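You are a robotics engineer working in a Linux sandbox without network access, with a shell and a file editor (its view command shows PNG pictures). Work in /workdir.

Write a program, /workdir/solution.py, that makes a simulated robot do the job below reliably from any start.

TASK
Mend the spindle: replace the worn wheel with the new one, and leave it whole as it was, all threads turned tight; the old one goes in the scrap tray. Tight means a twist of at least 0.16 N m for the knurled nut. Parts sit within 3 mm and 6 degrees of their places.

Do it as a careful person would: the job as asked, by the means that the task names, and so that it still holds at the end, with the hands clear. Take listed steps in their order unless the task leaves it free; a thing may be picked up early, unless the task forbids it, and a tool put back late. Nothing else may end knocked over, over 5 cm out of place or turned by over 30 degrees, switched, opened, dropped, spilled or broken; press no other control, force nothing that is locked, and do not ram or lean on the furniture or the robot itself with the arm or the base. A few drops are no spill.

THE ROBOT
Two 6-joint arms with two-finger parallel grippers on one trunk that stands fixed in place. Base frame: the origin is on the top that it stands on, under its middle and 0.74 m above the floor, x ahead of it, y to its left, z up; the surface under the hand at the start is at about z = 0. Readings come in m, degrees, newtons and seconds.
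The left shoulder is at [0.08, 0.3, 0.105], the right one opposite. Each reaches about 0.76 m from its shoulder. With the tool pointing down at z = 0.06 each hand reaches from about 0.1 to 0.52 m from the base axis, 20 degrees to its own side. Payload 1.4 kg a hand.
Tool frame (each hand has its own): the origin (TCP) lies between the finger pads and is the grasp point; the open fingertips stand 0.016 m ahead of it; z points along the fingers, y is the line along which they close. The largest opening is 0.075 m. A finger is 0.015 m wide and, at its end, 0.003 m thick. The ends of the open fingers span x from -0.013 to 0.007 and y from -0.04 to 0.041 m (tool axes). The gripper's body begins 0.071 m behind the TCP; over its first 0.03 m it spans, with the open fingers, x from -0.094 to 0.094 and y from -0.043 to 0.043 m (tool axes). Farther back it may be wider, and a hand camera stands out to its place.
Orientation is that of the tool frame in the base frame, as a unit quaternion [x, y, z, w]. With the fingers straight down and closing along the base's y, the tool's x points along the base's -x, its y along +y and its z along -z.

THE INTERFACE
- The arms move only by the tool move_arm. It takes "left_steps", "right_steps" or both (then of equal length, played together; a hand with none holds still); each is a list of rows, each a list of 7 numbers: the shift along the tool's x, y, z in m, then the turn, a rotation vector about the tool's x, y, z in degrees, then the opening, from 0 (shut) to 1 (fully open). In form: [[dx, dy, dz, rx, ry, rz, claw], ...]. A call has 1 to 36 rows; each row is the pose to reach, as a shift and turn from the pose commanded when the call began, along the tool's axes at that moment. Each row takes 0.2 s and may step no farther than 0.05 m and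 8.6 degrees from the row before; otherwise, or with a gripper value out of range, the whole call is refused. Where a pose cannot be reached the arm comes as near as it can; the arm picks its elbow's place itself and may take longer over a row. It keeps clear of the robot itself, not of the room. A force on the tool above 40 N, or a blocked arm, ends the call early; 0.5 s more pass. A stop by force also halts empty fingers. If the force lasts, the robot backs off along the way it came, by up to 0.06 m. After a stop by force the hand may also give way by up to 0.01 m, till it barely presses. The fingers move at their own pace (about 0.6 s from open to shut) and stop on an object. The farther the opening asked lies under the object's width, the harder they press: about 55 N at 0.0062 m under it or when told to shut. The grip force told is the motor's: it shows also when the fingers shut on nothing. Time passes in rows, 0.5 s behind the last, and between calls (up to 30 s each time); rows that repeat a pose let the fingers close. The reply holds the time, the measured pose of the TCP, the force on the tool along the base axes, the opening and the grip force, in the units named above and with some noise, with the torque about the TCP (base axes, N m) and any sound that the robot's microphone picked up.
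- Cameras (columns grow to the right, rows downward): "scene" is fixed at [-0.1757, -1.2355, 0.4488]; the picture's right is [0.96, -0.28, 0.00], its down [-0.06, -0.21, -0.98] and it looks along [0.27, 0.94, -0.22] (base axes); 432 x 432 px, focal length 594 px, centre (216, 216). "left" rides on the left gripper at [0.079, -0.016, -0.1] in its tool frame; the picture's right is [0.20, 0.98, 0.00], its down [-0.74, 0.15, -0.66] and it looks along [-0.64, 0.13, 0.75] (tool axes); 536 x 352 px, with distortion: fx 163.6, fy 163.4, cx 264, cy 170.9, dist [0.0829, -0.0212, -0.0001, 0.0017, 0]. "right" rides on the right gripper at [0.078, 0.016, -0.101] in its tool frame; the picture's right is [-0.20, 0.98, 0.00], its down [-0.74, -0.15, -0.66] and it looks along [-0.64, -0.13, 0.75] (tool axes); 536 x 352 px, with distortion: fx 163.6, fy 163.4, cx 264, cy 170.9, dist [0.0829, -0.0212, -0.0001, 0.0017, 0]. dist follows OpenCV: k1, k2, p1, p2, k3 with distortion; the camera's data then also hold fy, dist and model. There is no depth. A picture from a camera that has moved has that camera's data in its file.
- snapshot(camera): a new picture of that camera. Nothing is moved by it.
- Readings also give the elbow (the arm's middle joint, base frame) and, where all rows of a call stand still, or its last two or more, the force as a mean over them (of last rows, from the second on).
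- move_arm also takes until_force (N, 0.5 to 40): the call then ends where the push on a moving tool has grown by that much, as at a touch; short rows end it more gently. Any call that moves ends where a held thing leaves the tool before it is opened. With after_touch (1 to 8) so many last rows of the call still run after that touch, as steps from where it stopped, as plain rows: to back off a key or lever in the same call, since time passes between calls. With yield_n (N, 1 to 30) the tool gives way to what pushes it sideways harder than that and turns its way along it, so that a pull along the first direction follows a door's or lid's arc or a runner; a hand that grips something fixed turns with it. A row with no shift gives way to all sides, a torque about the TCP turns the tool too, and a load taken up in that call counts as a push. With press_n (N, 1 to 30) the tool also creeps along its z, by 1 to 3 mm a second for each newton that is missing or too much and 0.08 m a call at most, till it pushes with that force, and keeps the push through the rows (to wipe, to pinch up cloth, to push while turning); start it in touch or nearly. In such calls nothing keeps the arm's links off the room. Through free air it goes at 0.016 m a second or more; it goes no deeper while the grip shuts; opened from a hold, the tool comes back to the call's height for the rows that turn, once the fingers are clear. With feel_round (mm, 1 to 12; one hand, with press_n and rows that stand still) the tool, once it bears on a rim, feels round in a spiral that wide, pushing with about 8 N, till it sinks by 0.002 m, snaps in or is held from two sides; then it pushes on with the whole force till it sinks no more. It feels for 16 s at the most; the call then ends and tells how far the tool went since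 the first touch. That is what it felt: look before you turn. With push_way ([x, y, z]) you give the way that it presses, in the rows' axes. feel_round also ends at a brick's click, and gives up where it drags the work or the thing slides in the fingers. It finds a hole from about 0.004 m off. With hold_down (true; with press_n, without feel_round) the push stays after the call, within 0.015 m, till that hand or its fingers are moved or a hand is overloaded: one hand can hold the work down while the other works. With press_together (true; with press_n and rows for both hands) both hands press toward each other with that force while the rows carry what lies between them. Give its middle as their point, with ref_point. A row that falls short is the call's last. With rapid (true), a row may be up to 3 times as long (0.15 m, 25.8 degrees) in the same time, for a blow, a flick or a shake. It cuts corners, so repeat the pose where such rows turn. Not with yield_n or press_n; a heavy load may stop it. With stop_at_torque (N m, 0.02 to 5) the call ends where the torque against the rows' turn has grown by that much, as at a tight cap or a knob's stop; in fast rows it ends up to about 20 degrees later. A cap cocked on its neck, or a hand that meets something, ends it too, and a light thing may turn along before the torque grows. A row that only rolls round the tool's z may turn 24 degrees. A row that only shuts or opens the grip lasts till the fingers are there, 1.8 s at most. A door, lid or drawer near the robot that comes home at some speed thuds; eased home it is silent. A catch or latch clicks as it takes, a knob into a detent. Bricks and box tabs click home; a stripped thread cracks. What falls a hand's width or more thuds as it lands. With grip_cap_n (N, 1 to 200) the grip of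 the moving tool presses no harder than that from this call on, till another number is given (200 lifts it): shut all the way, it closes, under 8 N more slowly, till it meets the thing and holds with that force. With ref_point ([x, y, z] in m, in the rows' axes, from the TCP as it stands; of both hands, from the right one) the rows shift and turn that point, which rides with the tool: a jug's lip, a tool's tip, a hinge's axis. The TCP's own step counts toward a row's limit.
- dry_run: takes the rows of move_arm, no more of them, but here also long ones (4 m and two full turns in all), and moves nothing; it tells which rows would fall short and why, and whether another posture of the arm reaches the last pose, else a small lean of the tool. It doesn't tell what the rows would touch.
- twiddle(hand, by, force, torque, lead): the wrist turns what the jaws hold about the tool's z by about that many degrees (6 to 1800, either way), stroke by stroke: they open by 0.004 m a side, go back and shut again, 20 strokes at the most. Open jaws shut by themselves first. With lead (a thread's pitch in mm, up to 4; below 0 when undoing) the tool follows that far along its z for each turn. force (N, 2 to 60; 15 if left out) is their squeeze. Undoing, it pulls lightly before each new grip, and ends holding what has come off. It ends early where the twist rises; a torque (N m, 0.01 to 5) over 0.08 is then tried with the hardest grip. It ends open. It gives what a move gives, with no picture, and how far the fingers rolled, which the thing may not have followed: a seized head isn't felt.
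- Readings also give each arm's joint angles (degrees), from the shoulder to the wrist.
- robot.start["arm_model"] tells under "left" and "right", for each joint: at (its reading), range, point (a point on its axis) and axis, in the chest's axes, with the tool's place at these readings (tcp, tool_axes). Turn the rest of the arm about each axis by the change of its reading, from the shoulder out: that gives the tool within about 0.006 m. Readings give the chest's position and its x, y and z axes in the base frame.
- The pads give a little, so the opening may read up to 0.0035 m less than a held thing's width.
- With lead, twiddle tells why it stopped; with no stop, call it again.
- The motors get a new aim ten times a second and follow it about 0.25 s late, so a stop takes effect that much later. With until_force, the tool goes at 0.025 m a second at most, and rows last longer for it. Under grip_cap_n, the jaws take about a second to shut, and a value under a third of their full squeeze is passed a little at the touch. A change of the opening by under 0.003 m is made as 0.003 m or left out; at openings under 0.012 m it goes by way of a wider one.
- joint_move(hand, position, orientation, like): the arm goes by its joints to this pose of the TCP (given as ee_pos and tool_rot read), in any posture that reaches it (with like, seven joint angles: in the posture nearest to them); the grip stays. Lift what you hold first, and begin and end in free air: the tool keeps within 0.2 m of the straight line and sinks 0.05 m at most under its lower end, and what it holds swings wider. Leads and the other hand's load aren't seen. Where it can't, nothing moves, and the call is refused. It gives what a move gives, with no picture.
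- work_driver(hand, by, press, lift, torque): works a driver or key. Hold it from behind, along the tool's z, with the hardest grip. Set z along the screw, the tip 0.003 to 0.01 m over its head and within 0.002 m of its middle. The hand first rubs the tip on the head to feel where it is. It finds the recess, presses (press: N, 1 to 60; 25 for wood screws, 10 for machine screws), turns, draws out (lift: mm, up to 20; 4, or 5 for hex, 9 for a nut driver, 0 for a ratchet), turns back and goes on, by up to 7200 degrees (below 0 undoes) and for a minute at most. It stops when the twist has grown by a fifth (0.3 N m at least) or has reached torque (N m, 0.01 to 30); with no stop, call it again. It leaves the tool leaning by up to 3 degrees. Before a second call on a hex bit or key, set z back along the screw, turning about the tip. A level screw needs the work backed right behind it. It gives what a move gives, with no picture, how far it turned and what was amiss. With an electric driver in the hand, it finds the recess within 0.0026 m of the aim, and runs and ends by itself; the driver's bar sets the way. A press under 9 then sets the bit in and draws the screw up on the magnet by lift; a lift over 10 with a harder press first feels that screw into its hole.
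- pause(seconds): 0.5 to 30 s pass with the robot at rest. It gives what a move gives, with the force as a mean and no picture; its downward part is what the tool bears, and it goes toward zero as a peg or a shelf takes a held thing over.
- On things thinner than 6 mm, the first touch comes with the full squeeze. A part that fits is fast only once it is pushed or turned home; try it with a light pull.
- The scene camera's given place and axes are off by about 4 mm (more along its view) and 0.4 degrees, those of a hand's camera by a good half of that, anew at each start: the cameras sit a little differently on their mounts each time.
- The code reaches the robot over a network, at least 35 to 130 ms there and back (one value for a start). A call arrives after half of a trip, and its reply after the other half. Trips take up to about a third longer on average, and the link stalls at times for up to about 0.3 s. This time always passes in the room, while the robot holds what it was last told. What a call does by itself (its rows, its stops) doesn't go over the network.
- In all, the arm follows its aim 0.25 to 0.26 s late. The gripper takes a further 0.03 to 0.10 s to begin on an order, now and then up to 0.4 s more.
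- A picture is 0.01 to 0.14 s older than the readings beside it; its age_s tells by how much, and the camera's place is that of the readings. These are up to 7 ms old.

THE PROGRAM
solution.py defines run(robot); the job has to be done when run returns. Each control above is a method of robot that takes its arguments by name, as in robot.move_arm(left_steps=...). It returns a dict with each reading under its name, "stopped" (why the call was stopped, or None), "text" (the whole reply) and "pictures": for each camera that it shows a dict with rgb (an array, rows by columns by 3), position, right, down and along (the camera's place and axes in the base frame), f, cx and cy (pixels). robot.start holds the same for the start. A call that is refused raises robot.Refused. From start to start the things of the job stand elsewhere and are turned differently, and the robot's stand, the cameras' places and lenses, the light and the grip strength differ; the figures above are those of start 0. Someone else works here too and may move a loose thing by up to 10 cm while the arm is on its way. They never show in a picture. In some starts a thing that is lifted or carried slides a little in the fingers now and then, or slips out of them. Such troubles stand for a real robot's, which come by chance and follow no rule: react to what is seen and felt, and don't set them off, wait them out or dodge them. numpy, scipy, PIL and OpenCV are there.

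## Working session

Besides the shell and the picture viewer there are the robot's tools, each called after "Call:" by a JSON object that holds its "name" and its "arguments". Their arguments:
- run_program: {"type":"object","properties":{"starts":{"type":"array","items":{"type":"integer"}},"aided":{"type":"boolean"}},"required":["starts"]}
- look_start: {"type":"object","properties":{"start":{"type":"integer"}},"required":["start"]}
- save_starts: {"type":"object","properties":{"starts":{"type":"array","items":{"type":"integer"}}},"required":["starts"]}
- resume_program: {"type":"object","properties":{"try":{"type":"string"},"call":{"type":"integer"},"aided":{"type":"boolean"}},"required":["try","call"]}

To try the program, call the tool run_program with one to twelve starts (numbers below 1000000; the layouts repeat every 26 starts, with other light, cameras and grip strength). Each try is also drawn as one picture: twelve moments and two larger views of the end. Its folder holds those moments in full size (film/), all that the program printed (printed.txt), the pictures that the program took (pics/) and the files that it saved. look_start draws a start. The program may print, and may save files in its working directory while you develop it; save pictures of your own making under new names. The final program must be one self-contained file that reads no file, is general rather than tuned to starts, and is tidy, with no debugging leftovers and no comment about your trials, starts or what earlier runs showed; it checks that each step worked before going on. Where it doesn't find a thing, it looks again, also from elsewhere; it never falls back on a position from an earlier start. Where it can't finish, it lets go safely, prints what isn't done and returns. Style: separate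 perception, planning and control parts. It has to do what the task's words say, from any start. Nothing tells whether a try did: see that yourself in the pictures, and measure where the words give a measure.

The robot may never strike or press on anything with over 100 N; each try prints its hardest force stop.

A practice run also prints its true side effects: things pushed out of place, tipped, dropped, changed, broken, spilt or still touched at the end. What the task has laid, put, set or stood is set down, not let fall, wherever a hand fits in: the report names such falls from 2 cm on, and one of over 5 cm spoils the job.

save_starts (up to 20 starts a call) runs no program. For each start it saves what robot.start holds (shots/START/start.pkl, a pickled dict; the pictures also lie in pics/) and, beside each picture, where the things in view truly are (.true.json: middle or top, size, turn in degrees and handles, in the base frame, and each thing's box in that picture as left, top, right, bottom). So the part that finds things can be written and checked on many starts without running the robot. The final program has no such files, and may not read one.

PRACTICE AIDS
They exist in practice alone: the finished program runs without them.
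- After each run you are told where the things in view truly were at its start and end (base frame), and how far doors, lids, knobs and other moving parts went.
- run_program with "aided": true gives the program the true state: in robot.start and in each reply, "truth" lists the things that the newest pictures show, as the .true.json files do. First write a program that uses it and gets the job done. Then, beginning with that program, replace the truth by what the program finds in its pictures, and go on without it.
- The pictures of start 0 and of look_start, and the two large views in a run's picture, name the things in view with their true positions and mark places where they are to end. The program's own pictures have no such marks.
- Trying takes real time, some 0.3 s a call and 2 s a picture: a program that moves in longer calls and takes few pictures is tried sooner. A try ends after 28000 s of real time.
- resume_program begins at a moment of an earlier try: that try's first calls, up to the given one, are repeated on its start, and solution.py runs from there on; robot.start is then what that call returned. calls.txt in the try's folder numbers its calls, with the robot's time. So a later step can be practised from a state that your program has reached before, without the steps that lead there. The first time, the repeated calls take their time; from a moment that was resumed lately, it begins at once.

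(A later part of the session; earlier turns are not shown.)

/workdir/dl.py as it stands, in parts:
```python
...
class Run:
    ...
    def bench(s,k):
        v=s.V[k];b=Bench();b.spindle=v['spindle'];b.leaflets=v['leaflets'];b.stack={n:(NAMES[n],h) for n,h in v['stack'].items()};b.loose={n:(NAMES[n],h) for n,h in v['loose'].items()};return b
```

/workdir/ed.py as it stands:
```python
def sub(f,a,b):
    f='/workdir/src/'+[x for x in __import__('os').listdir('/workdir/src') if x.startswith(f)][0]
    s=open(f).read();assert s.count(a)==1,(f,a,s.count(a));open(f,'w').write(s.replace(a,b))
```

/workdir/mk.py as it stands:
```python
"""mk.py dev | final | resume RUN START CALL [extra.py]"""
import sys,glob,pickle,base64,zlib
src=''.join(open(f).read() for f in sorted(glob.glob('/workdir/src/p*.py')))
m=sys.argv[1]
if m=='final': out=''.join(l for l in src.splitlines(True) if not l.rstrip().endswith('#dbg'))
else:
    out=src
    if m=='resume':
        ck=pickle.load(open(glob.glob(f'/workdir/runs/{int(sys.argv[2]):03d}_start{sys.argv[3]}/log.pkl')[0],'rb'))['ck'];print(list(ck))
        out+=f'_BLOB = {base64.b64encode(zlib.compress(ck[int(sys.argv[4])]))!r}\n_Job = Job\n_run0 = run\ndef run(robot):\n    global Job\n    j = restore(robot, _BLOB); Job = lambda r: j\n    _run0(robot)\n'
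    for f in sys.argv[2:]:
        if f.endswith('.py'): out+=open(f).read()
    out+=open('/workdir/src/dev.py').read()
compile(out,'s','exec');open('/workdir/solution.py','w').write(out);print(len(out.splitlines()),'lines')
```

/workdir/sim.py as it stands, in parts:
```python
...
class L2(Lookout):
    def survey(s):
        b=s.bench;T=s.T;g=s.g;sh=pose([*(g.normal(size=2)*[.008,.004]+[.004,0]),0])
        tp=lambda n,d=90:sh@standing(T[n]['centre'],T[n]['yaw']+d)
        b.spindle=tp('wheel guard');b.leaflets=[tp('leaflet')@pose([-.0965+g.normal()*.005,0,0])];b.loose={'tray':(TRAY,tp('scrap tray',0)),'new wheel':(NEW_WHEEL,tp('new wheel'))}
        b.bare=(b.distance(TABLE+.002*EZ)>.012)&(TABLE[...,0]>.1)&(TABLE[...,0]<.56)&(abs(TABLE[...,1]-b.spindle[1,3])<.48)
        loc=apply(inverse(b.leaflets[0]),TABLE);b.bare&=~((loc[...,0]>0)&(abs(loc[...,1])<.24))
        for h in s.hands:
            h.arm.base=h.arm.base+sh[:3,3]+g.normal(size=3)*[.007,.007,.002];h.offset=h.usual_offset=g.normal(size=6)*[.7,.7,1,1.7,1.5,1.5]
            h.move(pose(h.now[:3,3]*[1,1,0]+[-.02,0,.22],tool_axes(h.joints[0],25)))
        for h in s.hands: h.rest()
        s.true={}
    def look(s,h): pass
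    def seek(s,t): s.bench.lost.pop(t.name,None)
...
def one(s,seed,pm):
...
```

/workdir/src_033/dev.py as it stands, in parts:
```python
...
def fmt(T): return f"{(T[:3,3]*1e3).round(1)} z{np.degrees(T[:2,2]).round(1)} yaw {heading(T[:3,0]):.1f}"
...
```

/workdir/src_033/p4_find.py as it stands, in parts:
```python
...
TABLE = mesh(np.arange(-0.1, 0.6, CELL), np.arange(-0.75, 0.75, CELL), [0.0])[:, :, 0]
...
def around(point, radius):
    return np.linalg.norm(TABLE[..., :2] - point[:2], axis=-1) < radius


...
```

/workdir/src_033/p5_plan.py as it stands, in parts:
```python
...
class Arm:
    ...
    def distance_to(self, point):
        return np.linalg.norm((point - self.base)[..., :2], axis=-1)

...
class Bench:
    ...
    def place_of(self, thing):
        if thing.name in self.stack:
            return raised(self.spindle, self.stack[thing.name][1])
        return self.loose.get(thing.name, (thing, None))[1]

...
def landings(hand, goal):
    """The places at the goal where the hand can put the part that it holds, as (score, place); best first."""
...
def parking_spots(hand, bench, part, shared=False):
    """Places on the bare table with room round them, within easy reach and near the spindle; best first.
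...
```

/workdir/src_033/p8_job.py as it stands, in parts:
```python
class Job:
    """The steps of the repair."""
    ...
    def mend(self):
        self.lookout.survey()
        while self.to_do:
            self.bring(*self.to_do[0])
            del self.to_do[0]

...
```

```bash
cd /workdir && cat src/p6_hand.py src/p7_lookout.py
```

```text
# ======================================================================================
# Control
# ======================================================================================

# The push at which a move that may meet something is ended, in N.
GENTLE = 20


class Trouble(Exception):
    """A step did not work out."""


class NoWay(Trouble):
    """The arm does not get where it should go."""


class Hand:
    """One arm with its gripper and camera.

    The arm's base and joints are not quite where the robot tells. `told` is the arm in the robot's terms, as are
    `read` and `aim`; `arm`, `now` and all targets are true, as far as the camera has shown.
    `gripped` is the part between the fingers. Once it moves with the hand it is also `part`, in the pose `held`.
    """

    def __init__(self, robot, side, bench):
        self.robot, self.side, self.bench = robot, side, bench
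        self.told = Arm(robot.start["arm_model"][side], robot.start["chest position"])
        self.arm = copy(self.told)
        self.reply = robot.start
        self.aim = self.read
        self.offset = self.usual_offset = np.zeros(6)
        self.bearings, self.barred = [], []
        self.opening = FULL_OPENING
        self.mount = inverse(self.read) @ Picture(robot.start["pictures"][side]).given
        self.gripped = self.part = self.held = self.other = None

    @property
    def read(self):
        return pose(self.reply[self.side + "_ee_pos"],
                    Rotation.from_quat(self.reply[self.side + "_tool_rot"]).as_matrix())

    @property
    def width(self):
        return self.reply[self.side + "_width"]

    @property
    def twist(self):
        """The torque on the tool about the upright, in N m."""
        return self.reply[self.side + "_wrist_torque"][2]

    @property
    def joints(self):
        return self.told.joints(self.read) + self.offset

    @property
    def now(self):
        return self.arm.tool(self.joints)

    @property
    def load(self):
        """The pose of the held part."""
        return self.now @ self.held

    @property
    def outward(self):
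        return np.sign(self.arm.base[1])

    @property
    def at_rest(self):
        return self.arm.posture(45 * self.outward, 0.2, 0.23, 20)

    def holding(self, part, tool, place):
        """This hand as it would be after taking a part from its place with the tool in that pose."""
        twin = copy(self)
        twin.bench = self.bench.without(part)
        twin.part, twin.held = part, inverse(tool) @ (place if part is GUARD else turned_to(place, yaw_of(tool) + 180))
        return twin

    def solve(self, tool):
        joints = self.arm.joints(tool)
        if joints is None:
            raise NoWay(f"a pose is out of the {self.side} arm's reach")
        return joints

    def look(self):
        picture = Picture(self.robot.snapshot(camera=self.side)["pictures"][self.side])
        return hand_view(picture, self.now, self.mount, self.width)

    def recalibrate(self):
        """Place the arm's base and joints so that they agree with all its bearings on the spindle."""
        frame, offsets = calibrate(self.told, self.bearings)
        change = self.bench.spindle @ inverse(frame)
        self.arm.base = apply(change, self.told.base)
        self.offset = self.usual_offset = np.array([yaw_of(change), *offsets])

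    def anchor(self, seen):
        """Take over where the camera sees the spindle now; this holds until the arm travels."""
        readings, tool = self.told.joints(self.read), inverse(self.mount @ seen)
        self.bearings.append((readings, tool))
        self.recalibrate()
        self.offset = self.solve(self.bench.spindle @ tool) - readings

    def slack(self, joints):
        return -99.0 if joints is None else self.arm.slack(joints - self.offset)

    def limited(self, joints, slack):
        """Rows of joint angles, kept that far inside the joints' ranges."""
        return np.clip(joints, self.arm.low + self.offset + slack, self.arm.high + self.offset - slack)

    def tool_balls(self, opening=None, loaded=False):
        if not loaded or self.part is None:
            return gripper_balls(opening or max(self.opening, self.width), self.mount[:3, 3])
        balls, load = self.tool_balls(self.part.width), part_balls(self.part)
        return np.vstack([balls, np.column_stack([apply(self.held, load[:, :3]), load[:, 3]])])

    def clearance(self, joints, on_tool, skip=(), floor=0.0):
        """For rows of joint angles: the smallest gap between this arm and anything else, the other arm resting."""
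        tool, links = self.arm.balls(joints, on_tool)
        other = np.concatenate(self.other.arm.balls(self.other.at_rest, self.other.tool_balls()), axis=1)[0]
        balls = np.concatenate([tool, links[:, :9]], axis=1)
        points = balls[..., :3]
        gaps = np.min([self.bench.distance(points, skip), from_balls(points, other) - 0.02, points[..., 2] - floor], 0)
        # The arm's own shape is well known, so a gap to it counts fourfold.
        own = 4 * (from_balls(tool[..., :3], links[:, 5:]) - tool[..., 3] - 0.012)
        return np.minimum((gaps - balls[..., 3]).min(1), own.min(1))

    def send(self, aims, **options):
        """Move through poses in the robot's terms. False if it stopped short."""
        for first in range(0, len(aims), 36):
            ways = [inverse(self.aim) @ aim for aim in aims[first:first + 36]]
            rows = [[*way[:3, 3].tolist(), *turn_of(way).tolist(), float(self.opening / FULL_OPENING)] for way in ways]
            self.reply = self.robot.move_arm(**{self.side + "_steps": rows}, **options)
            self.aim = aims[first:first + 36][-1]
            distance, angle = apart(self.aim, self.read)
            if self.reply["stopped"] or "out of reach" in self.reply["text"] or distance > 0.03 or angle > 8:
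                note("STOP", self.side, self.reply["stopped"], round(distance, 4), round(angle, 1))  #dbg
                self.stay_here()
                return False
        return True

    def stay_here(self):
        """After a stop the commanded pose, from which all rows count, is not known exactly; command it anew."""
        self.aim = self.read
        with suppress(self.robot.Refused):
            self.reply = self.robot.joint_move(
                hand=self.side, position=self.reply[self.side + "_ee_pos"],
                orientation=self.reply[self.side + "_tool_rot"], like=self.reply[self.side + "_joint angles"])
            note("  resync", apart(self.aim, self.read), self.width)  #dbg

    def follow(self, path, rest=0, **options):
        """Move through true joint angles, then stand for `rest` rows. False if it stopped short."""
        aims = [self.aim]
        for aim in self.told.chain(self.limited(path, 0.7) - self.offset)[0]:
            aims += between(aims[-1], aim, 0.048, 8.4)
        arrived = self.send(aims[1:] + aims[-1:] * rest, **options)
        if self.gripped is not None and self.width < 0.6 * self.gripped.width:
            name, self.gripped, self.part = self.gripped.name, None, None
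            self.bench.lost[name] = self.now[:3, 3]
            raise Trouble(f"the {name} slipped out of the fingers")
        return arrived

    def move(self, target, speed=0.06, rest=1, **options):
        """Move straight to a pose."""
        return self.follow([self.solve(step) for step in between(self.now, target, speed * 0.2, 6)], rest, **options)

    def creep(self, target):
        """Make a short move, aiming beyond the pose by as much as the joints' friction holds back."""
        point = PAD if self.part is None else self.held[:3, 3]
        lag = apply(self.aim, point) - apply(self.read, point)
        self.move(pose(0.75 * np.clip(lag, -0.003, 0.003)) @ target, 0.02)

    def settle(self, target, tolerance=0.0008):
        for _ in range(3):
            if apart(target, self.now)[0] > tolerance:
                self.creep(target)

    def travel(self, target):
        """Go to a pose or to joint angles by a way that keeps clear of everything."""
        self.offset = self.usual_offset
        goal = self.solve(target) if np.ndim(target) == 2 else target
        for _ in range(3):
            if np.abs(goal - self.joints).max() < 1.5:
                return
            route = plan_route(self, self.joints, goal)
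            if route is None:
                raise NoWay(f"the {self.side} arm finds no free way")
            if self.follow(self.paced(np.concatenate([joint_steps(a, b, 0.5) for a, b in zip(route, route[1:])])), 1):
                return
        raise NoWay(f"the {self.side} arm was stopped on its way")

    def paced(self, path):
        """Thin a dense path out to one entry a row, easing in and out."""
        tools = self.arm.chain(path)[0]
        turns = Rotation.from_matrix(tools[:, :3, :3])
        steps = np.maximum(np.linalg.norm(np.diff(tools[:, :3, 3], axis=0), axis=1) / 0.03,
                           np.degrees((turns[:-1].inv() * turns[1:]).magnitude()) / 7)
        rows = np.concatenate([[0], np.cumsum(steps)])
        speeds = np.array([0.3, 0.7] + [1] * max(0, int(np.ceil(rows[-1])) - 2) + [0.7, 0.3])
        return path[np.minimum(np.searchsorted(rows, np.cumsum(speeds) / speeds.sum() * rows[-1]), len(path) - 1)]

    def rest(self):
        self.travel(self.at_rest)

    def set_opening(self, opening, **options):
        self.opening, self.gripped = opening, None
        self.send([self.aim], **options)

    def grip(self, part, force=200):
        """Shut the fingers on a part; open them again if they are not on it."""
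        self.set_opening(0.0, grip_cap_n=force)
        if not -0.004 < self.width - part.width < 0.002:
            note("grip width", self.width)  #dbg
            self.set_opening(max(part.gap, min(self.width + 0.006, FULL_OPENING)))
            self.bench.lost[part.name] = self.now[:3, 3]
            raise Trouble(f"the fingers missed the {part.name}")
        self.gripped = part

    def touch_down(self, target):
        """Lower the tool, from just over the pose `target`, until it or the held part bears on something."""
        self.move(raised(target, 0.008))
        for height in np.arange(0.004, -0.02, -0.003):
            if not self.follow([self.solve(raised(target, height))]):
                break
            if self.read[2, 3] - self.aim[2, 3] > 0.0045:
                note("  down", round(height, 3), fmt(self.load if self.part else self.now), self.reply[self.side + "_wrist_force"])  #dbg
                self.follow([self.solve(raised(target, height + 0.003))])
                return
        raise Trouble(f"the {self.side} hand felt nothing under it")

    def drag(self, start, way, **options):
        """Go down to a pose, or bear lightly on what lies over it, and move sideways by `way`."""
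        self.move(raised(start, 0.024))
        self.settle(raised(start, 0.024))
        self.move(start, 0.02)
        self.follow([self.solve(step) for step in between(start, pose(way) @ start, 0.003, 6)], 1, **options)

    def let_go(self, part):
        self.part = None
        self.set_opening(part.gap)


class Lookout:
    """Takes the pictures and keeps the bench up to date with them."""

    # Postures for looking round: the heading toward the other arm, the reach, the height and the tilt.
    POSTS = ((-45, 0.2, 0.23, 20), (0, 0.2, 0.23, 20), (30, 0.17, 0.205, 14), (75, 0.18, 0.24, 22),
             (55, 0.2, 0.3, 36))
    MORE_POSTS = ((-85, 0.18, 0.24, 22), (-25, 0.17, 0.205, 14), (60, 0.17, 0.205, 14), (110, 0.18, 0.24, 22))

    def __init__(self, robot, hands, bench):
        self.robot, self.hands, self.bench = robot, hands, bench

    def tour(self, hand, posts):
        """Bring the hand to each of the postures that it can get to."""
        hand.other.rest()
        if hand.part is None:
            hand.opening = FULL_OPENING
        for azimuth, *posture in posts:
            joints = hand.arm.posture(-azimuth * hand.outward, *posture)
            if hand.slack(joints) > -4:
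                with suppress(NoWay):
                    hand.travel(joints)
                    yield hand

    def survey(self):
        """Find the things of the job, and calibrate the cameras and the arms on the way."""
        bench, shots, frames = self.bench, [], []
        for hand in self.hands:
            hand.move(pose(hand.now[:3, 3] * [1, 1, 0] + [-0.02, 0, 0.22], tool_axes(hand.joints[0], 25)), 0.15)
        for posts in (self.POSTS, self.MORE_POSTS):
            for hand in self.hands:
                own = [(hand.look().picture, hand.told.joints(hand.read)) for _ in self.tour(hand, posts)]
                shots += [(hand, *shot) for shot in own]
                hand.mount = find_mount([picture for picture, _ in own], hand.mount)
                hand.bearings = find_bearings(own, hand.told, hand.mount)
                if hand.bearings:
                    frames.append(calibrate(hand.told, hand.bearings)[0])
                    note("survey", hand.side, hand.mount[:3, 3], len(hand.bearings), fmt(frames[-1]))  #dbg
            if frames:
                break
        else:
            raise Trouble("the spindle was not found")
        middle = np.mean(frames, axis=0)
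        bench.spindle = standing(middle[:3, 3], yaw_of(middle))
        for hand in self.hands:
            if hand.bearings:
                hand.recalibrate()
                note("  arm", hand.arm.base, hand.offset.round(1))  #dbg
        views = [hand_view(picture, hand.arm.tool(readings + hand.offset), hand.mount, FULL_OPENING)
                 for hand, picture, readings in shots]
        bench.leaflets = find_leaflets(views, bench.spindle)
        bench.bare = np.any([bare_table(view) for view in views], axis=0)
        note("spindle", fmt(bench.spindle), tru("guard"), "leaflets", [fmt(l) for l in bench.leaflets], tru("leaflet"))  #dbg
        views.append(self.scene_view())
        for thing in (TRAY, NEW_WHEEL):
            if not self.find(thing, views):
                self.seek(thing)

    def scene_view(self):
        picture = Picture(self.robot.snapshot(camera="scene")["pictures"]["scene"])
        return View(picture, picture.given)

    def find(self, thing, views, region=None, known=()):
        """Enter where the views show a loose thing, given the sightings `known`. False if they don't show it."""
        def sightings(method, things):
            return [sighting for view, face, (floor, cells) in product(views, things, floors)
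                    for sighting in method(view, face, cells, floor)
                    if abs(floor - floor_at(bench, sighting.place)) < 0.015]

        bench = self.bench
        region = around(bench.spindle[:3, 3], WORK_RADIUS) if region is None else region
        floors = ((0.0, region), (HOUSING_TOP, region & around(bench.spindle[:3, 3], 0.09)))
        views = [view.behind(bench.things(thing)) for view in views]
        found = [*known, *sightings(search, faces(thing))]
        if thing is not TRAY and all(sighting.support < CERTAIN for sighting in found):
            found += sightings(search_fallen, [thing])
        if found:
            bench.enter(*likeliest(found, thing)[:2])
        note("  find", thing.name, [(fmt(s.place), round(s.support, 2), s.count, "UD" * (s.thing[-1] is True)) for s in sorted(found, key=likelihood)[::-1][:2]], tru(thing.name))  #dbg
        return bool(found)

    def seek(self, thing):
        """Look for a thing: on the spindle if a hand is there, near where it was lost, and then all round."""
        bench = self.bench
        point = bench.lost.get(thing.name, bench.spindle[:3, 3])
        hands = nearest(self.hands, point)
        for hand in hands:
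            if thing is not TRAY and bench.from_shaft(hand.now) < 0.05:
                with suppress(Trouble):
                    self.height_on_spindle(hand, thing)
                    return
        rounds = [(hand, self.posts_near(hand, point)) for hand in hands if hand.arm.distance_to(point) < 0.5]
        for hand, posts in rounds + [(hand, sorted(self.POSTS + self.MORE_POSTS)) for hand in hands]:
            for _ in self.tour(hand, posts):
                if self.find(thing, [self.look(hand)], around(point, 0.25) | around(bench.spindle[:3, 3], WORK_RADIUS)):
                    return
        if not self.find(thing, [self.scene_view()]):
            raise Trouble(f"the {thing.name} was not found")

    @staticmethod
    def posts_near(hand, point):
        azimuth = -hand.outward * hand.arm.heading_to(point)
        reaches = np.clip(hand.arm.distance_to(point) - np.array([0.05, 0.12, 0.12]), 0.16, 0.35)
        return [(azimuth + aside, reach, 0.195, np.interp(reach, (0.16, 0.35), (13, 27)))
                for aside, reach in zip((0, -20, 20), reaches)]

    def miss(self, thing, view):
        """A loose thing is not where it was. One that isn't round needs a look of its own, even if it shows."""
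        bench = self.bench
        if not self.find(thing, [view], around(bench.place_of(thing)[:3, 3], 0.16)) or not is_round(thing):
            bench.lost[thing.name] = bench.place_of(thing)[:3, 3]

    def look(self, hand):
        """Take a picture; note how the held part sits, and which loose things have been moved."""
        view = hand.look()
        if hand.part is not None:
            held = find_in_hand(view, hand.part, hand.mount, hand.held)
            if held is not None:
                if apart(held, hand.held)[0] > 0.0025 or apart(held, hand.held)[1] > 3: note("SLID", fmt(hand.held), "->", fmt(held))  #dbg
                hand.held = held
            view = view.behind([(hand.part.solids, hand.load)])
        for thing, place in list(self.bench.loose.values()):
            if is_gone(view.behind(self.bench.things(thing)), thing, place):
                self.miss(thing, view)
        return view

    def look_at_spindle(self, hand, without=None):
        """Take a picture and correct the hand's pose by where the spindle shows."""
        stack = [(part, height) for part, height in self.bench.stack.values() if part is not without]
        for _ in range(2):
            view = self.look(hand)
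            hidden = view.behind([(without.solids, self.bench.place_of(without))] if without else [])
            seen = find_spindle_again(hidden, self.bench.spindle, stack, hand.now)
            if seen is not None:
                was = hand.now  #dbg
                hand.anchor(seen)
                note("  fix", ((hand.now - was)[:3, 3] * 1e3).round(1), turn_of(hand.now @ inverse(was)).round(1), *(("load", fmt(inverse(self.bench.spindle) @ hand.load), "held", fmt(hand.held), tru(hand.part.name)) if hand.part else ()))  #dbg
                return View(view.picture, hand.now @ hand.mount, view.screens)
        raise Trouble("the spindle could not be made out")

    def look_at(self, hand, thing):
        """The place of a loose thing that should be near the hand."""
        bench, place = self.bench, self.bench.place_of(thing)
        view = self.look(hand)
        guess = standing(place[:3, 3], yaw_of(place), floor_at(bench, place) if thing is not TRAY else 0.0)
        if thing is GUARD and (lean(place) > 3 or place[2, 3] > 0.02):
            sightings = [sight_fallen(view.behind(bench.things(thing)), thing, place, guess[2, 3])]
        else:
            sightings = [sight(view.behind(bench.things(thing)), face, guess, 0.006) for face in faces(thing)]
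        best = likeliest(sightings, thing)
        note("  look at", thing.name, fmt(best.place), [(round(s.support, 2), s.count) for s in sightings], tru(thing.name))  #dbg
        if convincing(best, CERTAIN if is_round(thing) else FAIR) and is_tipped(best.place) == is_tipped(place):
            bench.enter(best.thing, best.place)
        elif is_round(thing) and convincing(best, WEAK if apart(best.place, guess)[0] < 0.006 else FAIR):
            self.find(thing, [view], around(place[:3, 3], 0.05), [best])
        else:
            self.miss(thing, view)
        if thing.name in bench.lost or bench.as_it_lies(thing) is not thing:
            raise Trouble(f"the {thing.name} does not lie as it did")
        return bench.place_of(thing)

    def height_on_spindle(self, hand, part):
        """How high the foot of a part that should be on the spindle is."""
        bench = self.bench
        if part.name not in bench.stack:
            bench.enter_on_spindle(part, part.seat)
        with suppress(Trouble):
            view = self.look_at_spindle(hand, without=part)
            for heights in ([bench.stack[part.name][1]], np.arange(part.seat, part.entry + 0.005, 0.005)):
                place = find_on_spindle(view, part, bench.spindle, heights)
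                if place is not None:
                    bench.enter_on_spindle(part, max(place[2, 3], part.seat))
                    return bench.stack[part.name][1]
        bench.forget(part)
        bench.lost[part.name] = bench.spindle[:3, 3]
        raise Trouble(f"the {part.name} is not on the spindle")
```

```bash
cd /workdir && cat > q8.py <<'E'
import sim,sys
from sim import *
from rs import why
G=Job.mend.__globals__
class Done(BaseException): pass
pk=Job.park
def spy(j,goal="table"):
    if goal=="relay":
        h=j.hand;b=j.bench
        P=builtins.print
        P(h.side,fmt(h.now),fmt(h.held),'spindle',fmt(b.spindle),{k:fmt(v[1]) for k,v in b.loose.items()},fmt(b.leaflets[0]))
        for p in parking_spots(h,b,h.part,True): P(' spot',fmt(p),h.arm.distance_to(p[:3,3]).round(2),h.other.arm.distance_to(p[:3,3]).round(2))
        for s,p in landings(h,'relay'): P(' land',s,fmt(p))
        for s,p in landings(h,'tray'): P(' tray',s,fmt(p))
        for s,p in landings(h,'table'): P(' table',s,fmt(p))
        raise Done
    pk(j,goal)
Job.park=spy
try: one(int(sys.argv[1]),int(sys.argv[2]),.7)
except Done: pass
E
OMP_NUM_THREADS=1 python3 q8.py 5 13; cat big.txt | tail -15 | cut -c1-200
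```

```text
right [202.3 183.8  83.2] z[ 6.7 18.4] yaw -110.0 [ 4.8 -0.  24. ] z[-19.6   0. ] yaw -180.0 spindle [210.5 -72.7   0. ] z[0. 0.] yaw 0.0 {'new wheel': '[ 202.5 -218.7    0. ] z[0. 0.] yaw 177.0', 'guard': '[ 311.2 -400.9    0. ] z[0. 0.] yaw -102.1', 'nut': '[ 440. -380.    0.] z[0. 0.] yaw -20.0', 'flange': '[ 136.4 -519.3    0. ] z[0. 0.] yaw -63.2', 'tray': '[246.4 233.    0. ] z[0. 0.] yaw -60.2'} [323.1 -78.5   0. ] z[0. 0.] yaw 1.0
 spot [420. 240.   0.] z[0. 0.] yaw 0.0 0.64 0.37
 spot [450. 270.   0.] z[0. 0.] yaw 0.0 0.68 0.39
 spot [410. 280.   0.] z[0. 0.] yaw 0.0 0.67 0.35
 spot [460. 230.   0.] z[0. 0.] yaw 0.0 0.65 0.41
 spot [380. 240.   0.] z[0. 0.] yaw 0.0 0.62 0.33
 spot [380. 310.   0.] z[0. 0.] yaw 0.0 0.68 0.32
 spot [500. 240.   0.] z[0. 0.] yaw 0.0 0.69 0.45
 spot [350. 270.   0.] z[0. 0.] yaw 0.0 0.63 0.29
 table 1.3477975007599092 [ 230. -490.    0.] z[0. 0.] yaw -40.0
 table 1.2551493691157036 [ 200. -460.    0.] z[ 0. -0.] yaw -60.0
 table 0.9050659481702621 [ 210. -330.    0.] z[0. 0.] yaw -50.0
 table 0.826571136559131 [ 250. -310.    0.] z[0. 0.] yaw -30.0
 table 0.7301503402871798 [ 180. -420.    0.] z[ 0. -0.] yaw -80.0
 table 0.6637612921783846 [ 280. -490.    0.] z[-0.  0.] yaw 60.0
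 table 0.6128871309105647 [ 270. -270.    0.] z[-0.  0.] yaw -10.0
 table 0.5913370075643734 [ 190. -370.    0.] z[0. 0.] yaw -70.0
13: 0 ok guR20 n120 nuR17 flR6 woR17 mv(tr 0.16,0.04) mv(ne 0.25,-0.34) neR20 mv(fl 0.30,-0.59) flR19 nuR32 n120 guR95 top0.15 c255 15s
13: 1 ok guR20 mv(gu 0.52,-0.44) n120 nuR17 mv(nu 0.19,-0.48) flR6 mv(fl 0.30,-0.44) woR18 mv(ne 0.24,-0.28) neR33 flR36 nuR32 n120 guR110 top0.15 c266 14s
13: 2 ok guR20 n120 nuR17 mv(nu 0.34,-0.29) flR6 woR18 mv(tr 0.25,0.12) mv(ne 0.19,-0.25) neR25 mv(fl 0.50,-0.40) flR36 nuR22 n120 guR98 top0.15 c261 15s
13: 3 ok guR20 n120 nuR17 flR6 mv(fl 0.33,-0.49) woR17 mv(tr 0.16,0.09) mv(ne 0.16,-0.33) neR26 <ew wheel does not go on the spindle in this grip.> neR21 flR28 mv(nu 0.20,-0.03) nuR10 n120 mv(gu 0.27,
13: 4 ok guR20 mv(gu 0.29,-0.48) n120 nuR17 mv(nu 0.44,-0.31) flR6 mv(fl 0.24,-0.33) woR18 mv(tr 0.19,0.15) neR25 flR36 nuR19 <ut does not go on the spindle in this grip.> nuR32 n120 guR111 top0.15 c2
13: 5 FAIL the worn wheel could not be brought to the tray guR20 mv(gu 0.31,-0.40) n120 nuR17 flR6 mv(fl 0.14,-0.52) woR18 mv(tr 0.25,0.23) < is no free spot for the worn wheel.> top0.15 c133 12s
13: 6 ok guL20 mv(gu 0.38,0.34) n120 nuL17 flL6 mv(fl 0.48,0.17) woL18 mv(tr 0.24,0.28) mv(ne -0.07,-0.11) neR24 flL13 mv(nu 0.31,0.12) nuL22 n120 guL92 top0.15 c246 17s
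13: 7 ok guR20 mv(gu 0.45,-0.49) n120 nuR17 mv(nu 0.39,-0.40) flR6 mv(fl 0.27,-0.64) woR17 mv(tr 0.26,0.06) mv(ne 0.21,-0.47) neR39 flR36 nuR22 n120 guR113 top0.15 c260 12s
13: 8 ok guR20 n120 nuR17 mv(nu 0.39,-0.35) flR6 mv(fl 0.54,-0.40) woL18 mv(tr 0.26,0.23) mv(ne 0.33,-0.23) neR22 flR36 nuR14 n120 mv(gu 0.28,-0.46) guR86 top0.15 c276 16s
13: 9 ok guR20 mv(gu 0.33,-0.54) n120 nuR17 flR6 woR18 mv(tr 0.35,0.16) neR22 mv(fl 0.15,-0.50) flR32 nuR26 n120 guR89 top0.15 c254 12s
13: 10 ok guL20 n120 nuL17 mv(nu 0.11,-0.02) flL6 woL18 mv(tr 0.24,0.39) mv(ne 0.27,-0.13) neL24 flL21 nuL9 n120 guL74 top0.15 c259 15s
13: 11 ok guR20 n120 nuR17 mv(nu 0.27,-0.20) flR6 mv(fl 0.23,-0.29) woR18 mv(tr 0.27,0.12) mv(ne 0.32,-0.07) neR6 flR32 nuR15 n120 mv(gu 0.27,-0.46) guR113 top0.15 c240 12s
13: 12 ok guR20 mv(gu 0.45,-0.57) n120 nuR17 mv(nu 0.29,-0.42) flR6 mv(fl 0.43,-0.38) woR17 mv(tr 0.23,0.07) mv(ne 0.26,-0.54) neR39 flR16 nuR32 n120 guR112 top0.15 c252 17s
13: 13 ok guR20 mv(gu 0.40,-0.59) n120 nuR17 mv(nu 0.24,-0.49) flR6 mv(fl 0.41,-0.49) woR17 neR18 flR19 nuR32 n120 guR109 top0.15 c261 9s
13: 14 ok guR20 mv(gu 0.29,-0.55) n120 nuR17 mv(nu 0.44,-0.48) flR6 woR17 mv(tr 0.21,0.04) neR22 mv(fl 0.14,-0.45) flR27 nuR32 n120 guR117 top0.15 c273 15s
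```

```bash
cd /workdir && pkill -f "for seed" ; pkill -f sim.py; sed -n 1,149p src/p2_things.py; grep -n "def bare_table" -A28 src/p4_find.py
```

```text
# The spindle's frame lies on the table under the shaft; the guard is open toward its -x.
HOUSING_TOP = 0.063
SHAFT_TOP = 0.136
PIN_TOP = 0.084
PINS = ((0.016, 0.0501), (0.016, -0.0501))
PITCH = 0.0015
THREAD_LENGTH = 0.009
HOUSING = [
    Box("housing", 0.060, 0.070, -0.01, HOUSING_TOP, 0.002),
    Box("housing", 0.062, 0.092, 0.0, 0.006, 0.0005, trust=0.6),
    Cylinder("housing", 0.019, 0.064, 0.074, trust=2),
    Cylinder("housing", 0.006, 0.06, 0.118, trust=0.3),
    Cylinder("housing", 0.005, 0.1, SHAFT_TOP, 0.001, trust=0.3),
    *(Cylinder("housing", 0.004, 0.06, PIN_TOP, at=pin, trust=0) for pin in PINS),
]

# What a search looks for first: a patch of this colour and radius at this height. Then it tries the yaws.
Mark = namedtuple("Mark", "colour radius height yaws")
Thing = namedtuple("Thing", "name solids mark")
# A part's frame lies in the middle of its foot. On the spindle the foot meets the shaft or the pins at the height
# `entry` and rests at `seat`. The pads take the part where it is `width` wide, `pad` over its foot, from the
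# opening `gap` and with the tool leaning by one of `tilts`.
Part = namedtuple("Part", "name solids mark radius height entry seat width pad gap tilts upside_down", defaults=[False])

GUARD = Part(
    "guard",
    [Cylinder("orange", 0.0392, 0.0811, 0.0842, 0.0003), Wall("orange", 0.039, 0.0365, 0.0, 0.082, 122.9),
     Cylinder("dark", 0.0126, 0.089, 0.1056, 0.0015, trust=0.5),
     *(Cylinder("orange", 0.0091, 0.0, 0.0137, 0.0005, at=pin, trust=2) for pin in PINS),
     *(Cylinder("orange", 0.0047, 0.0137, 0.0138, at=pin, trust=6) for pin in PINS)],
    Mark("orange", 0.039, 0.084, range(0, 360, 30)),
    radius=0.062, height=0.106, entry=PIN_TOP, seat=0.064, width=0.026, pad=0.097, gap=0.044, tilts=(25, 30, 35))
NUT = Part(
    "nut",
    [Cylinder("brass", 0.01655, 0.0, 0.0132, 0.0013), Cylinder("hole", 0.0055, 0.0132, 0.0133, trust=0.5)],
    Mark("brass", 0.017, 0.013, [0]),
    radius=0.017, height=0.013, entry=SHAFT_TOP, seat=0.120, width=0.034, pad=0.0105, gap=0.05, tilts=(12, 17, 22))
FLANGE = Part(
    "flange",
    [Cylinder("steel", 0.019, 0.0035, 0.0036), Cylinder("steel", 0.01275, 0.0036, 0.0141, 0.0005),
     Cylinder("dark", 0.006, 0.0141, 0.0142, trust=0.7), Cylinder("mirror", 0.019, 0.0, 0.0001, trust=0.5)],
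    Mark("steel", 0.015, 0.014, [0]),
    radius=0.019, height=0.014, entry=SHAFT_TOP, seat=0.106, width=0.026, pad=0.014, gap=0.036, tilts=(17, 22, 27))
WORN_WHEEL = Part(
    "worn wheel",
    [Cylinder("dark", 0.0268, 0.0, 0.03, 0.0015, trust=0.2), Cylinder("dark", 0.0268, 0.028, 0.032, 0.0015),
     Cylinder("dark", 0.0118, 0.032, 0.0321, trust=2)],
    Mark("dark", 0.027, 0.032, [0]),
    radius=0.027, height=0.032, entry=SHAFT_TOP, seat=0.074, width=0.054, pad=0.017, gap=0.07, tilts=(20, 26, 32))
NEW_WHEEL = WORN_WHEEL._replace(
    name="new wheel", mark=Mark("red", 0.027, 0.032, [0]), tilts=(20, 26, 32, 14, 38),
    solids=[Cylinder("red", 0.0269, 0.0, 0.032, 0.0015), Cylinder("steel", 0.0118, 0.032, 0.0321)])
STACK = (WORN_WHEEL, FLANGE, NUT, GUARD)
UPSIDE_DOWN = (
    NUT._replace(upside_down=True, pad=0.016),
    FLANGE._replace(upside_down=True, width=0.038, pad=0.014, gap=0.054,
                    solids=[Cylinder("steel", 0.019, 0.0139, 0.014), Cylinder("dark", 0.006, 0.014, 0.0141, trust=3)]))


def turned_over(part):
    return next(other for other in STACK + UPSIDE_DOWN if other.name == part.name and other is not part)


def faces(thing):
    """The ways up of a thing that a picture tells apart."""
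    return (thing, turned_over(thing)) if thing.name == FLANGE.name else (thing,)


def spindle_solids(stack):
    solids = list(HOUSING)
    for part, height in stack:
        for solid in map(copy, part.solids):
            solid.low, solid.high = solid.low + height, solid.high + height
            solids.append(solid)
    return solids


SPINDLE = Thing("spindle", spindle_solids((part, part.seat) for part in STACK),
                GUARD.mark._replace(height=GUARD.seat + GUARD.mark.height))
TRAY = Thing("tray", [Box("yellow", 0.075, 0.055, 0.0, 0.03, 0.002)], Mark("yellow", 0.07, 0.02, range(0, 180, 30)))
TRAY_FLOOR = 0.004

# The leaflet's frame lies in the middle of its front foot edge; the sheet leans back toward +x.
LEAFLET_TOP = np.array([0.134, 0.0, 0.265])
LEAFLET_HALF = 0.21
LEAFLET = [Hull([np.add(corner, side * LEAFLET_HALF * EY) for side in (-1, 1)
                 for corner in ((0, 0, -0.001), LEAFLET_TOP, (0.193, 0, -0.001))])]

# The gripper, in the tool's frame.
FULL_OPENING = 0.075
SHUT = 0.002
PAD = np.array([-0.001, 0.0, 0.008])
FINGERTIP = np.array([0.001, 0.0, 0.016])
# Straight stretches of the open fingers' outline as the hand cameras see it (mm), and their outer side along y.
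FINGER_EDGES = (
    ((6.3, -41.2, 13), (6.2, -43.0, 3), -1), ((2.4, 43.2, 13), (2.2, 45.2, 3), 1),
    ((7.4, -42.9, -8), (7.4, -55.7, -40), -1), ((1.9, 47.8, -8), (2.0, 61.1, -40), 1),
    ((-21.2, -39.0, 3), (-55.0, -41.4, -35), 1), ((-21.8, 38.3, 3), (-55.6, 40.6, -35), -1),
)


def gripper_solids(opening):
    finger = [(x, y, 0.017) for x in (0.007, -0.004) for y in (-0.001, 0.003)]
    finger += [(x, y, -0.07) for x in (0.007, -0.08) for y in (-0.001, 0.026)] + [(0.007, 0.026, -0.045)]
    fingers = [Hull([(x, side * (opening / 2 + y), z) for x, y, z in finger]) for side in (-1, 1)]
    return fingers + [Hull([(x, y, z) for x in (-0.095, 0.007) for y in (-0.05, 0.05) for z in (-0.062, -0.2)])]


def gripper_balls(opening, camera):
    """Balls (x, y, z, radius) that cover the gripper and its camera."""
    finger = ((0.001, 0.001, 0.013, 0.003), (-0.003, 0.003, 0.0, 0.006), (-0.022, 0.004, -0.012, 0.008),
              (0.0, 0.007, -0.018, 0.008), (-0.005, 0.012, -0.042, 0.014), (-0.04, 0.01, -0.04, 0.014),
              (-0.008, 0.012, -0.066, 0.016), (-0.045, 0.012, -0.07, 0.016), (-0.08, 0.012, -0.07, 0.016))
    balls = [(x, side * (opening / 2 + y), z, r) for x, y, z, r in finger for side in (-1, 1)]
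    balls += [(-0.008, 0, -0.075, 0.014), (-0.08, 0, -0.075, 0.014), (-0.044, 0, -0.1, 0.04),
              (-0.044, 0, -0.14, 0.032), (-0.044, 0, -0.17, 0.036), (*camera, 0.024),
              (0.045, 0.7 * camera[1], -0.115, 0.014), (0.012, 0.3 * camera[1], -0.125, 0.014)]
    return np.array(balls)


def half_height(part, place):
    """How high the middle of a round part is over its lowest point, if it is turned as in the pose `place`."""
    return part.radius * np.linalg.norm(place[:2, 2]) + part.height / 2 * abs(place[2, 2])


def is_round(thing):
    return len(thing.mark.yaws) == 1


def is_tipped(place):
    return lean(place) > 18


def top_of(part, place):
    """Where a fingertip from above bears on a part that lies there."""
    radius, half = part.solids[0].radius, part.mark.height / 2
    return apply(place, half * EZ) + EZ / max(np.linalg.norm(place[:2, 2]) / radius, abs(place[2, 2]) / half)


def part_balls(part):
    """Balls (x, y, z, radius) that cover a part."""
    if part is GUARD:
        balls = [(0, 0, 0.045, 0.045)] + [(*pin, 0.009, 0.011) for pin in PINS]
        return np.array(balls + [(*(0.031 * out[:2]), z, 0.012)
                                 for out in radial(np.arange(0, 360, 45)) for z in (0.01, 0.076)])
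    size = part.height / 2
    return np.array([(*((part.radius - 0.8 * size) * out[:2]), size, size) for out in radial(np.arange(0, 360, 45))])


151:def bare_table(view):
152-    """The cells where the view shows the table top itself."""
153-    near = np.linalg.norm(TABLE - view.camera[:3, 3], axis=-1) < 2.6 * view.camera[2, 3]
154-    return near & (view.share("table", TABLE) > 0.5)
155-
156-
157-def covered_table(view, region):
158-    """The cells of a region where the view shows something other than the table top."""
159-    return region & binary_erosion(view.sees(TABLE), np.ones((3, 3))) & (view.share("table", TABLE) < 0.2)
160-
161-
162-def is_gone(view, thing, place):
163-    """Whether the view shows the table where most of the thing's mark should be."""
164-    ring = apply(place, 0.7 * thing.mark.radius * radial(np.arange(0, 360, 30)) + thing.mark.height * EZ)
165-    near = np.linalg.norm(ring[0] - view.camera[:3, 3]) < 0.4
166-    return near and np.mean(view.sees(ring) * view.share("table", ring)) > (0.25 if thing is TRAY else 0.7)
167-
168-
169-def find_leaflet(views, x, y):
170-    """The place of a leaflet that stands about there, by the borders of its sheet; or None."""
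171-    foot = np.outer(np.linspace(-0.95, 0.95, 16), LEAFLET_HALF * EY)
172-    side = np.outer(np.linspace(0.05, 0.95, 8), LEAFLET_TOP) + LEAFLET_HALF * EY
173-    border = np.vstack([foot, side, side * [1, -1, 1]])
174-    inward = np.repeat([unit(LEAFLET_TOP), -EY, EY], [16, 8, 8], axis=0)
175-    best, reach = np.array([x, y, 0.0]), np.array([0.18, 0.24, 28.0])
176-    for gap, counts in ((0.014, (29, 21, 17)), (0.008, (11, 11, 11)), (0.004, (11, 11, 11))):
177-        tries = best + reach * mesh(*(np.linspace(-1, 1, count) for count in counts)).reshape(-1, 3)
178-        inner, outer = (np.einsum("nij,kj->nki", turn(np.outer(tries[:, 2], EZ)), border + sign * gap * inward)
179-                        + tries[:, None] * [1, 1, 0] for sign in (1, -1))
```

```bash
cd /workdir && python3 - <<'E'
from ed import sub
sub('p7','''                self.seek(thing)

    def scene_view''','''                self.seek(thing)
            # The table under a loose thing is free as soon as that is elsewhere.
            bench.bare |= around(bench.place_of(thing)[:3, 3], 1.6 * thing.mark.radius)

    def scene_view''')
sub('p5','''        score -= 2 * np.maximum(hand.other.arm.distance_to(TABLE) - 0.48, 0)
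''','''        score -= 2 * np.maximum(np.max([arm.distance_to(TABLE) for arm in bench.arms], axis=0) - 0.46, 0)
''')
E
sed -i "s/^        s.true={}/        s.true={}\n        for t in (TRAY,NEW_WHEEL): b.bare|=around(b.place_of(t)[:3,3],1.6*t.mark.radius)/" sim.py
cat t9.py | head -20; python3 mk.py dev; OMP_NUM_THREADS=1 python3 sim.py 13 .7 5
```

```text
from dl import *
import builtins
import os;VERB[0]=int(os.environ.get("V",0))
class FR:
    def __init__(s,st): s.start=st;s.r=dict(st);s.rows=0
    def move_arm(s,**k):
        for h in('left','right'):
            if h+'_steps' in k:
                r=k[h+'_steps'][-1];s.rows+=len(k[h+'_steps']);T=pose(s.r[h+'_ee_pos'],Rotation.from_quat(s.r[h+'_tool_rot']).as_matrix())@pose(r[:3],turn(r[3:6]))
                s.r={**s.r,h+'_ee_pos':T[:3,3],h+'_tool_rot':Rotation.from_matrix(T[:3,:3]).as_quat(),h+'_width':r[6]*.075,'stopped':None,'text':''}
        return s.r
def setup(s):
    T=truth(s);r=FR(start(s));b=Bench();hs=[Hand(r,x,b) for x in('left','right')];hs[0].other,hs[1].other=hs[1],hs[0];b.arms=[h.arm for h in hs]
    tp=lambda n,d=90:standing(T[n]['centre'],T[n]['yaw']+d)
    b.spindle=tp('wheel guard');b.leaflets=[tp('leaflet')@pose([-.0965,0,0])];b.loose={'tray':(TRAY,tp('scrap tray',0)),'new wheel':(NEW_WHEEL,tp('new wheel'))}
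    b.bare=(b.distance(TABLE+.002*EZ)>.005)&(TABLE[...,0]>.06)
    for h in hs: h.move(pose(h.now[:3,3]*[1,1,0]+[-.02,0,.22],tool_axes(h.joints[0],25)))
    for h in hs: h.rest()
    return r,b,hs
if __name__=='__main__':
2135 lines
5 ok guR20 mv(gu 0.31,-0.40) n120 nuR17 flR6 mv(fl 0.14,-0.52) woR18 mv(tr 0.25,0.23) <hand does not get to the tray.> woL27 neR36 flR28 nuR19 n120 guR61 top0.15 c297 20s
```

```bash
cd /workdir && cat x_flip.py x_one.py mk.py src/dev.py; ls -d */ | head -40; ls tries 2>/dev/null | tail -20
```

```text
def _one(s):
    global TURNING_TILTS
    def safe(f, *a):
        try: f(*a)
        except Trouble as t: note("TR", t); s.back_off()
    def spoil():
        tool = s.reach(FLANGE, "rim"); h = s.hand; pl = s.bench.place_of(FLANGE); h.settle(tool); h.grip(FLANGE)
        h.held = h.holding(FLANGE, tool, pl).held; h.part = FLANGE; s.bench.forget(FLANGE); h.move(raised(h.now, .04))
        s.turn_over()
    _bg = best_grasp
    for t in (-32, 38):
        globals()["best_grasp"] = lambda hands, bench, part, goal, tilts, least: _bg(hands, bench, part, goal, (t,) if goal == "rim" else tilts, least)
        note("TEST right it", t)
        safe(s.bring, FLANGE, "table")
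        note("TEST nut")
        s.bench.enter(turned_over(NUT), s.bench.place_of(NUT))
        safe(s.bring, NUT, "table")
        note("TEST make flange UD")
        if t < 0: safe(spoil)
_Job.mend = _one
def _one(s): s.bring(*s.to_do[0])
_Job.mend = _one
"""mk.py dev | final | resume RUN START CALL [extra.py]"""
import sys,glob,pickle,base64,zlib
src=''.join(open(f).read() for f in sorted(glob.glob('/workdir/src/p*.py')))
m=sys.argv[1]
if m=='final': out=''.join(l for l in src.splitlines(True) if not l.rstrip().endswith('#dbg'))
else:
    out=src
    if m=='resume':
        ck=pickle.load(open(glob.glob(f'/workdir/runs/{int(sys.argv[2]):03d}_start{sys.argv[3]}/log.pkl')[0],'rb'))['ck'];print(list(ck))
        out+=f'_BLOB = {base64.b64encode(zlib.compress(ck[int(sys.argv[4])]))!r}\n_Job = Job\n_run0 = run\ndef run(robot):\n    global Job\n    j = restore(robot, _BLOB); Job = lambda r: j\n    _run0(robot)\n'
    for f in sys.argv[2:]:
        if f.endswith('.py'): out+=open(f).read()
    out+=open('/workdir/src/dev.py').read()
compile(out,'s','exec');open('/workdir/solution.py','w').write(out);print(len(out.splitlines()),'lines')
import pickle as _pk, time as _tm, traceback as _tb
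np.set_printoptions(precision=4, suppress=True, linewidth=200, legacy="1.25")
_LOG, _TXT, _FITS, _ST = [], [], [], {"n": 0, "t": 0, "truth": {}}
def note(*a): _TXT.append(f"[{_ST['n']} {_ST['t']:.0f}s] " + " ".join(str(x) for x in a))
def fmt(T): return f"{(T[:3,3]*1e3).round(1)} z{np.degrees(T[:2,2]).round(1)} yaw {heading(T[:3,0]):.1f}"
def tru(n):
    t = _ST["truth"].get({"guard": "wheel guard", "nut": "knurled nut", "flange": "wheel flange", "tray": "scrap tray"}.get(n, n))
    return f"T{t['centre'][:2]} foot {t['foot_top_z'][0]} yaw {t['yaw']:.0f} tilt {t['tilt']}" if t else ""
_CK = {}
def checkpoint(j):
    b = j.bench
    _CK[_ST["n"]] = _pk.dumps(dict(start={k: v for k, v in j.hand.robot.start.items() if k not in ("pictures", "truth")}, todo=len(j.to_do), hand=j.hand.side, spindle=b.spindle, leaflets=b.leaflets, bare=b.bare, lost=b.lost, ud=[k for k, v in {**b.stack, **b.loose}.items() if v[0][-1] is True], stack={k: v[1] for k, v in b.stack.items()}, loose={k: v[1] for k, v in b.loose.items()},
        hands=[dict({k: v for k, v in h.__dict__.items() if k not in ("robot", "bench", "told", "arm", "other", "part", "gripped", "reply")}, base=h.arm.base, part=h.part and h.part.name, reply={k: v for k, v in h.reply.items() if k not in ("pictures", "truth")}) for h in j.hands]))
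def restore(robot, blob):
    import base64, zlib
    d = _pk.loads(zlib.decompress(base64.b64decode(blob))); N = {t.name: t for t in (*STACK, NEW_WHEEL, TRAY)}
    N.update({k: turned_over(N[k]) for k in d.get("ud", [])})
    pic = dict(rgb=np.zeros((4, 4, 3)), f=1, cx=0, cy=0, right=EX, down=EY, along=EZ, position=EX)
    robot.start = dict(d["start"], pictures=dict(left=pic, right=pic)); j = Job(robot); b = j.bench
    b.spindle, b.leaflets, b.bare = d["spindle"], d["leaflets"], d["bare"]; b.stack = {k: (N[k], v) for k, v in d["stack"].items()}; b.loose = {k: (N[k], v) for k, v in d["loose"].items()}
    b.lost = d.get("lost", {})
    for h, s in zip(j.hands, d["hands"]):
        h.arm.base = s.pop("base"); h.__dict__.update(s); h.gripped = h.part = N.get(s["part"])
        if h.side == d["hand"]: j.hand = h
    j.to_do = j.to_do[len(j.to_do) - d["todo"]:]; j.lookout.survey = lambda: None
    return j
_STD = {h+k for h in ('left_','right_') for k in ('ee_pos','tool_rot','wrist_force','wrist_torque','width','gripper_force','joint angles','elbow','mean force')} | {'text','clock','truth','pictures','chest position','chest axes','stopped','taken','stops so far',"left joints allow a turn about the tool's z of","right joints allow a turn about the tool's z of"}
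class _Rec:
    def __init__(s, r):
        s._r = r; s.start = r.start; s.Refused = r.Refused; s._see(r.start); _LOG.append(dict(n=0, name="start", kw={}, r=r.start))
    def _see(s, r):
        for t in r.get("truth", []): _ST["truth"][t["name"]] = t
        for c, p in r.get("pictures", {}).items(): p["id"] = (_ST["n"], c)
    def __getattr__(s, name):
        def call(**kw):
            r = getattr(s._r, name)(**kw); _ST["n"] += 1; _ST["t"] = r.get("clock", _ST["t"]); s._see(r)
            _LOG.append(dict(n=_ST["n"], name=name, kw=kw, r=r))
            ex = [l for l in r["text"].split("\n") if l.split(":")[0] not in _STD]
            if ex: note("EXTRA", ex)
            return r
        return call
_pi = Picture.__init__
def _pinit(s, d): _pi(s, d); s.id = d.get("id")
Picture.__init__ = _pinit
_VIEWS = []
_hl = Hand.look
def _hlook(h):
    v = _hl(h); b = h.bench
    _VIEWS.append(dict(id=v.picture.id, camera=v.camera, mount=h.mount, width=h.width, part=h.part and h.part.name, held=h.held, spindle=b.spindle, leaflets=b.leaflets, stack={k: x[1] for k, x in b.stack.items()}, loose={k: x[1] for k, x in b.loose.items()}))
    return v
Hand.look = _hlook
_run = run
def run(robot):
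    t0 = _tm.time()
    try: _run(_Rec(robot))
    except Exception:
        note(_tb.format_exc()); print(_tb.format_exc()[-400:])
    finally:
        note("real", round(_tm.time() - t0))
        open("notes.txt", "w").write("\n".join(_TXT) + "\n"); _pk.dump(dict(log=_LOG, views=_VIEWS, ck=_CK), open("log.pkl", "wb"))
pics/
runs/
shots/
src/
src_007/
src_011/
src_013/
src_023/
src_027/
src_033/
start0/
v/
```

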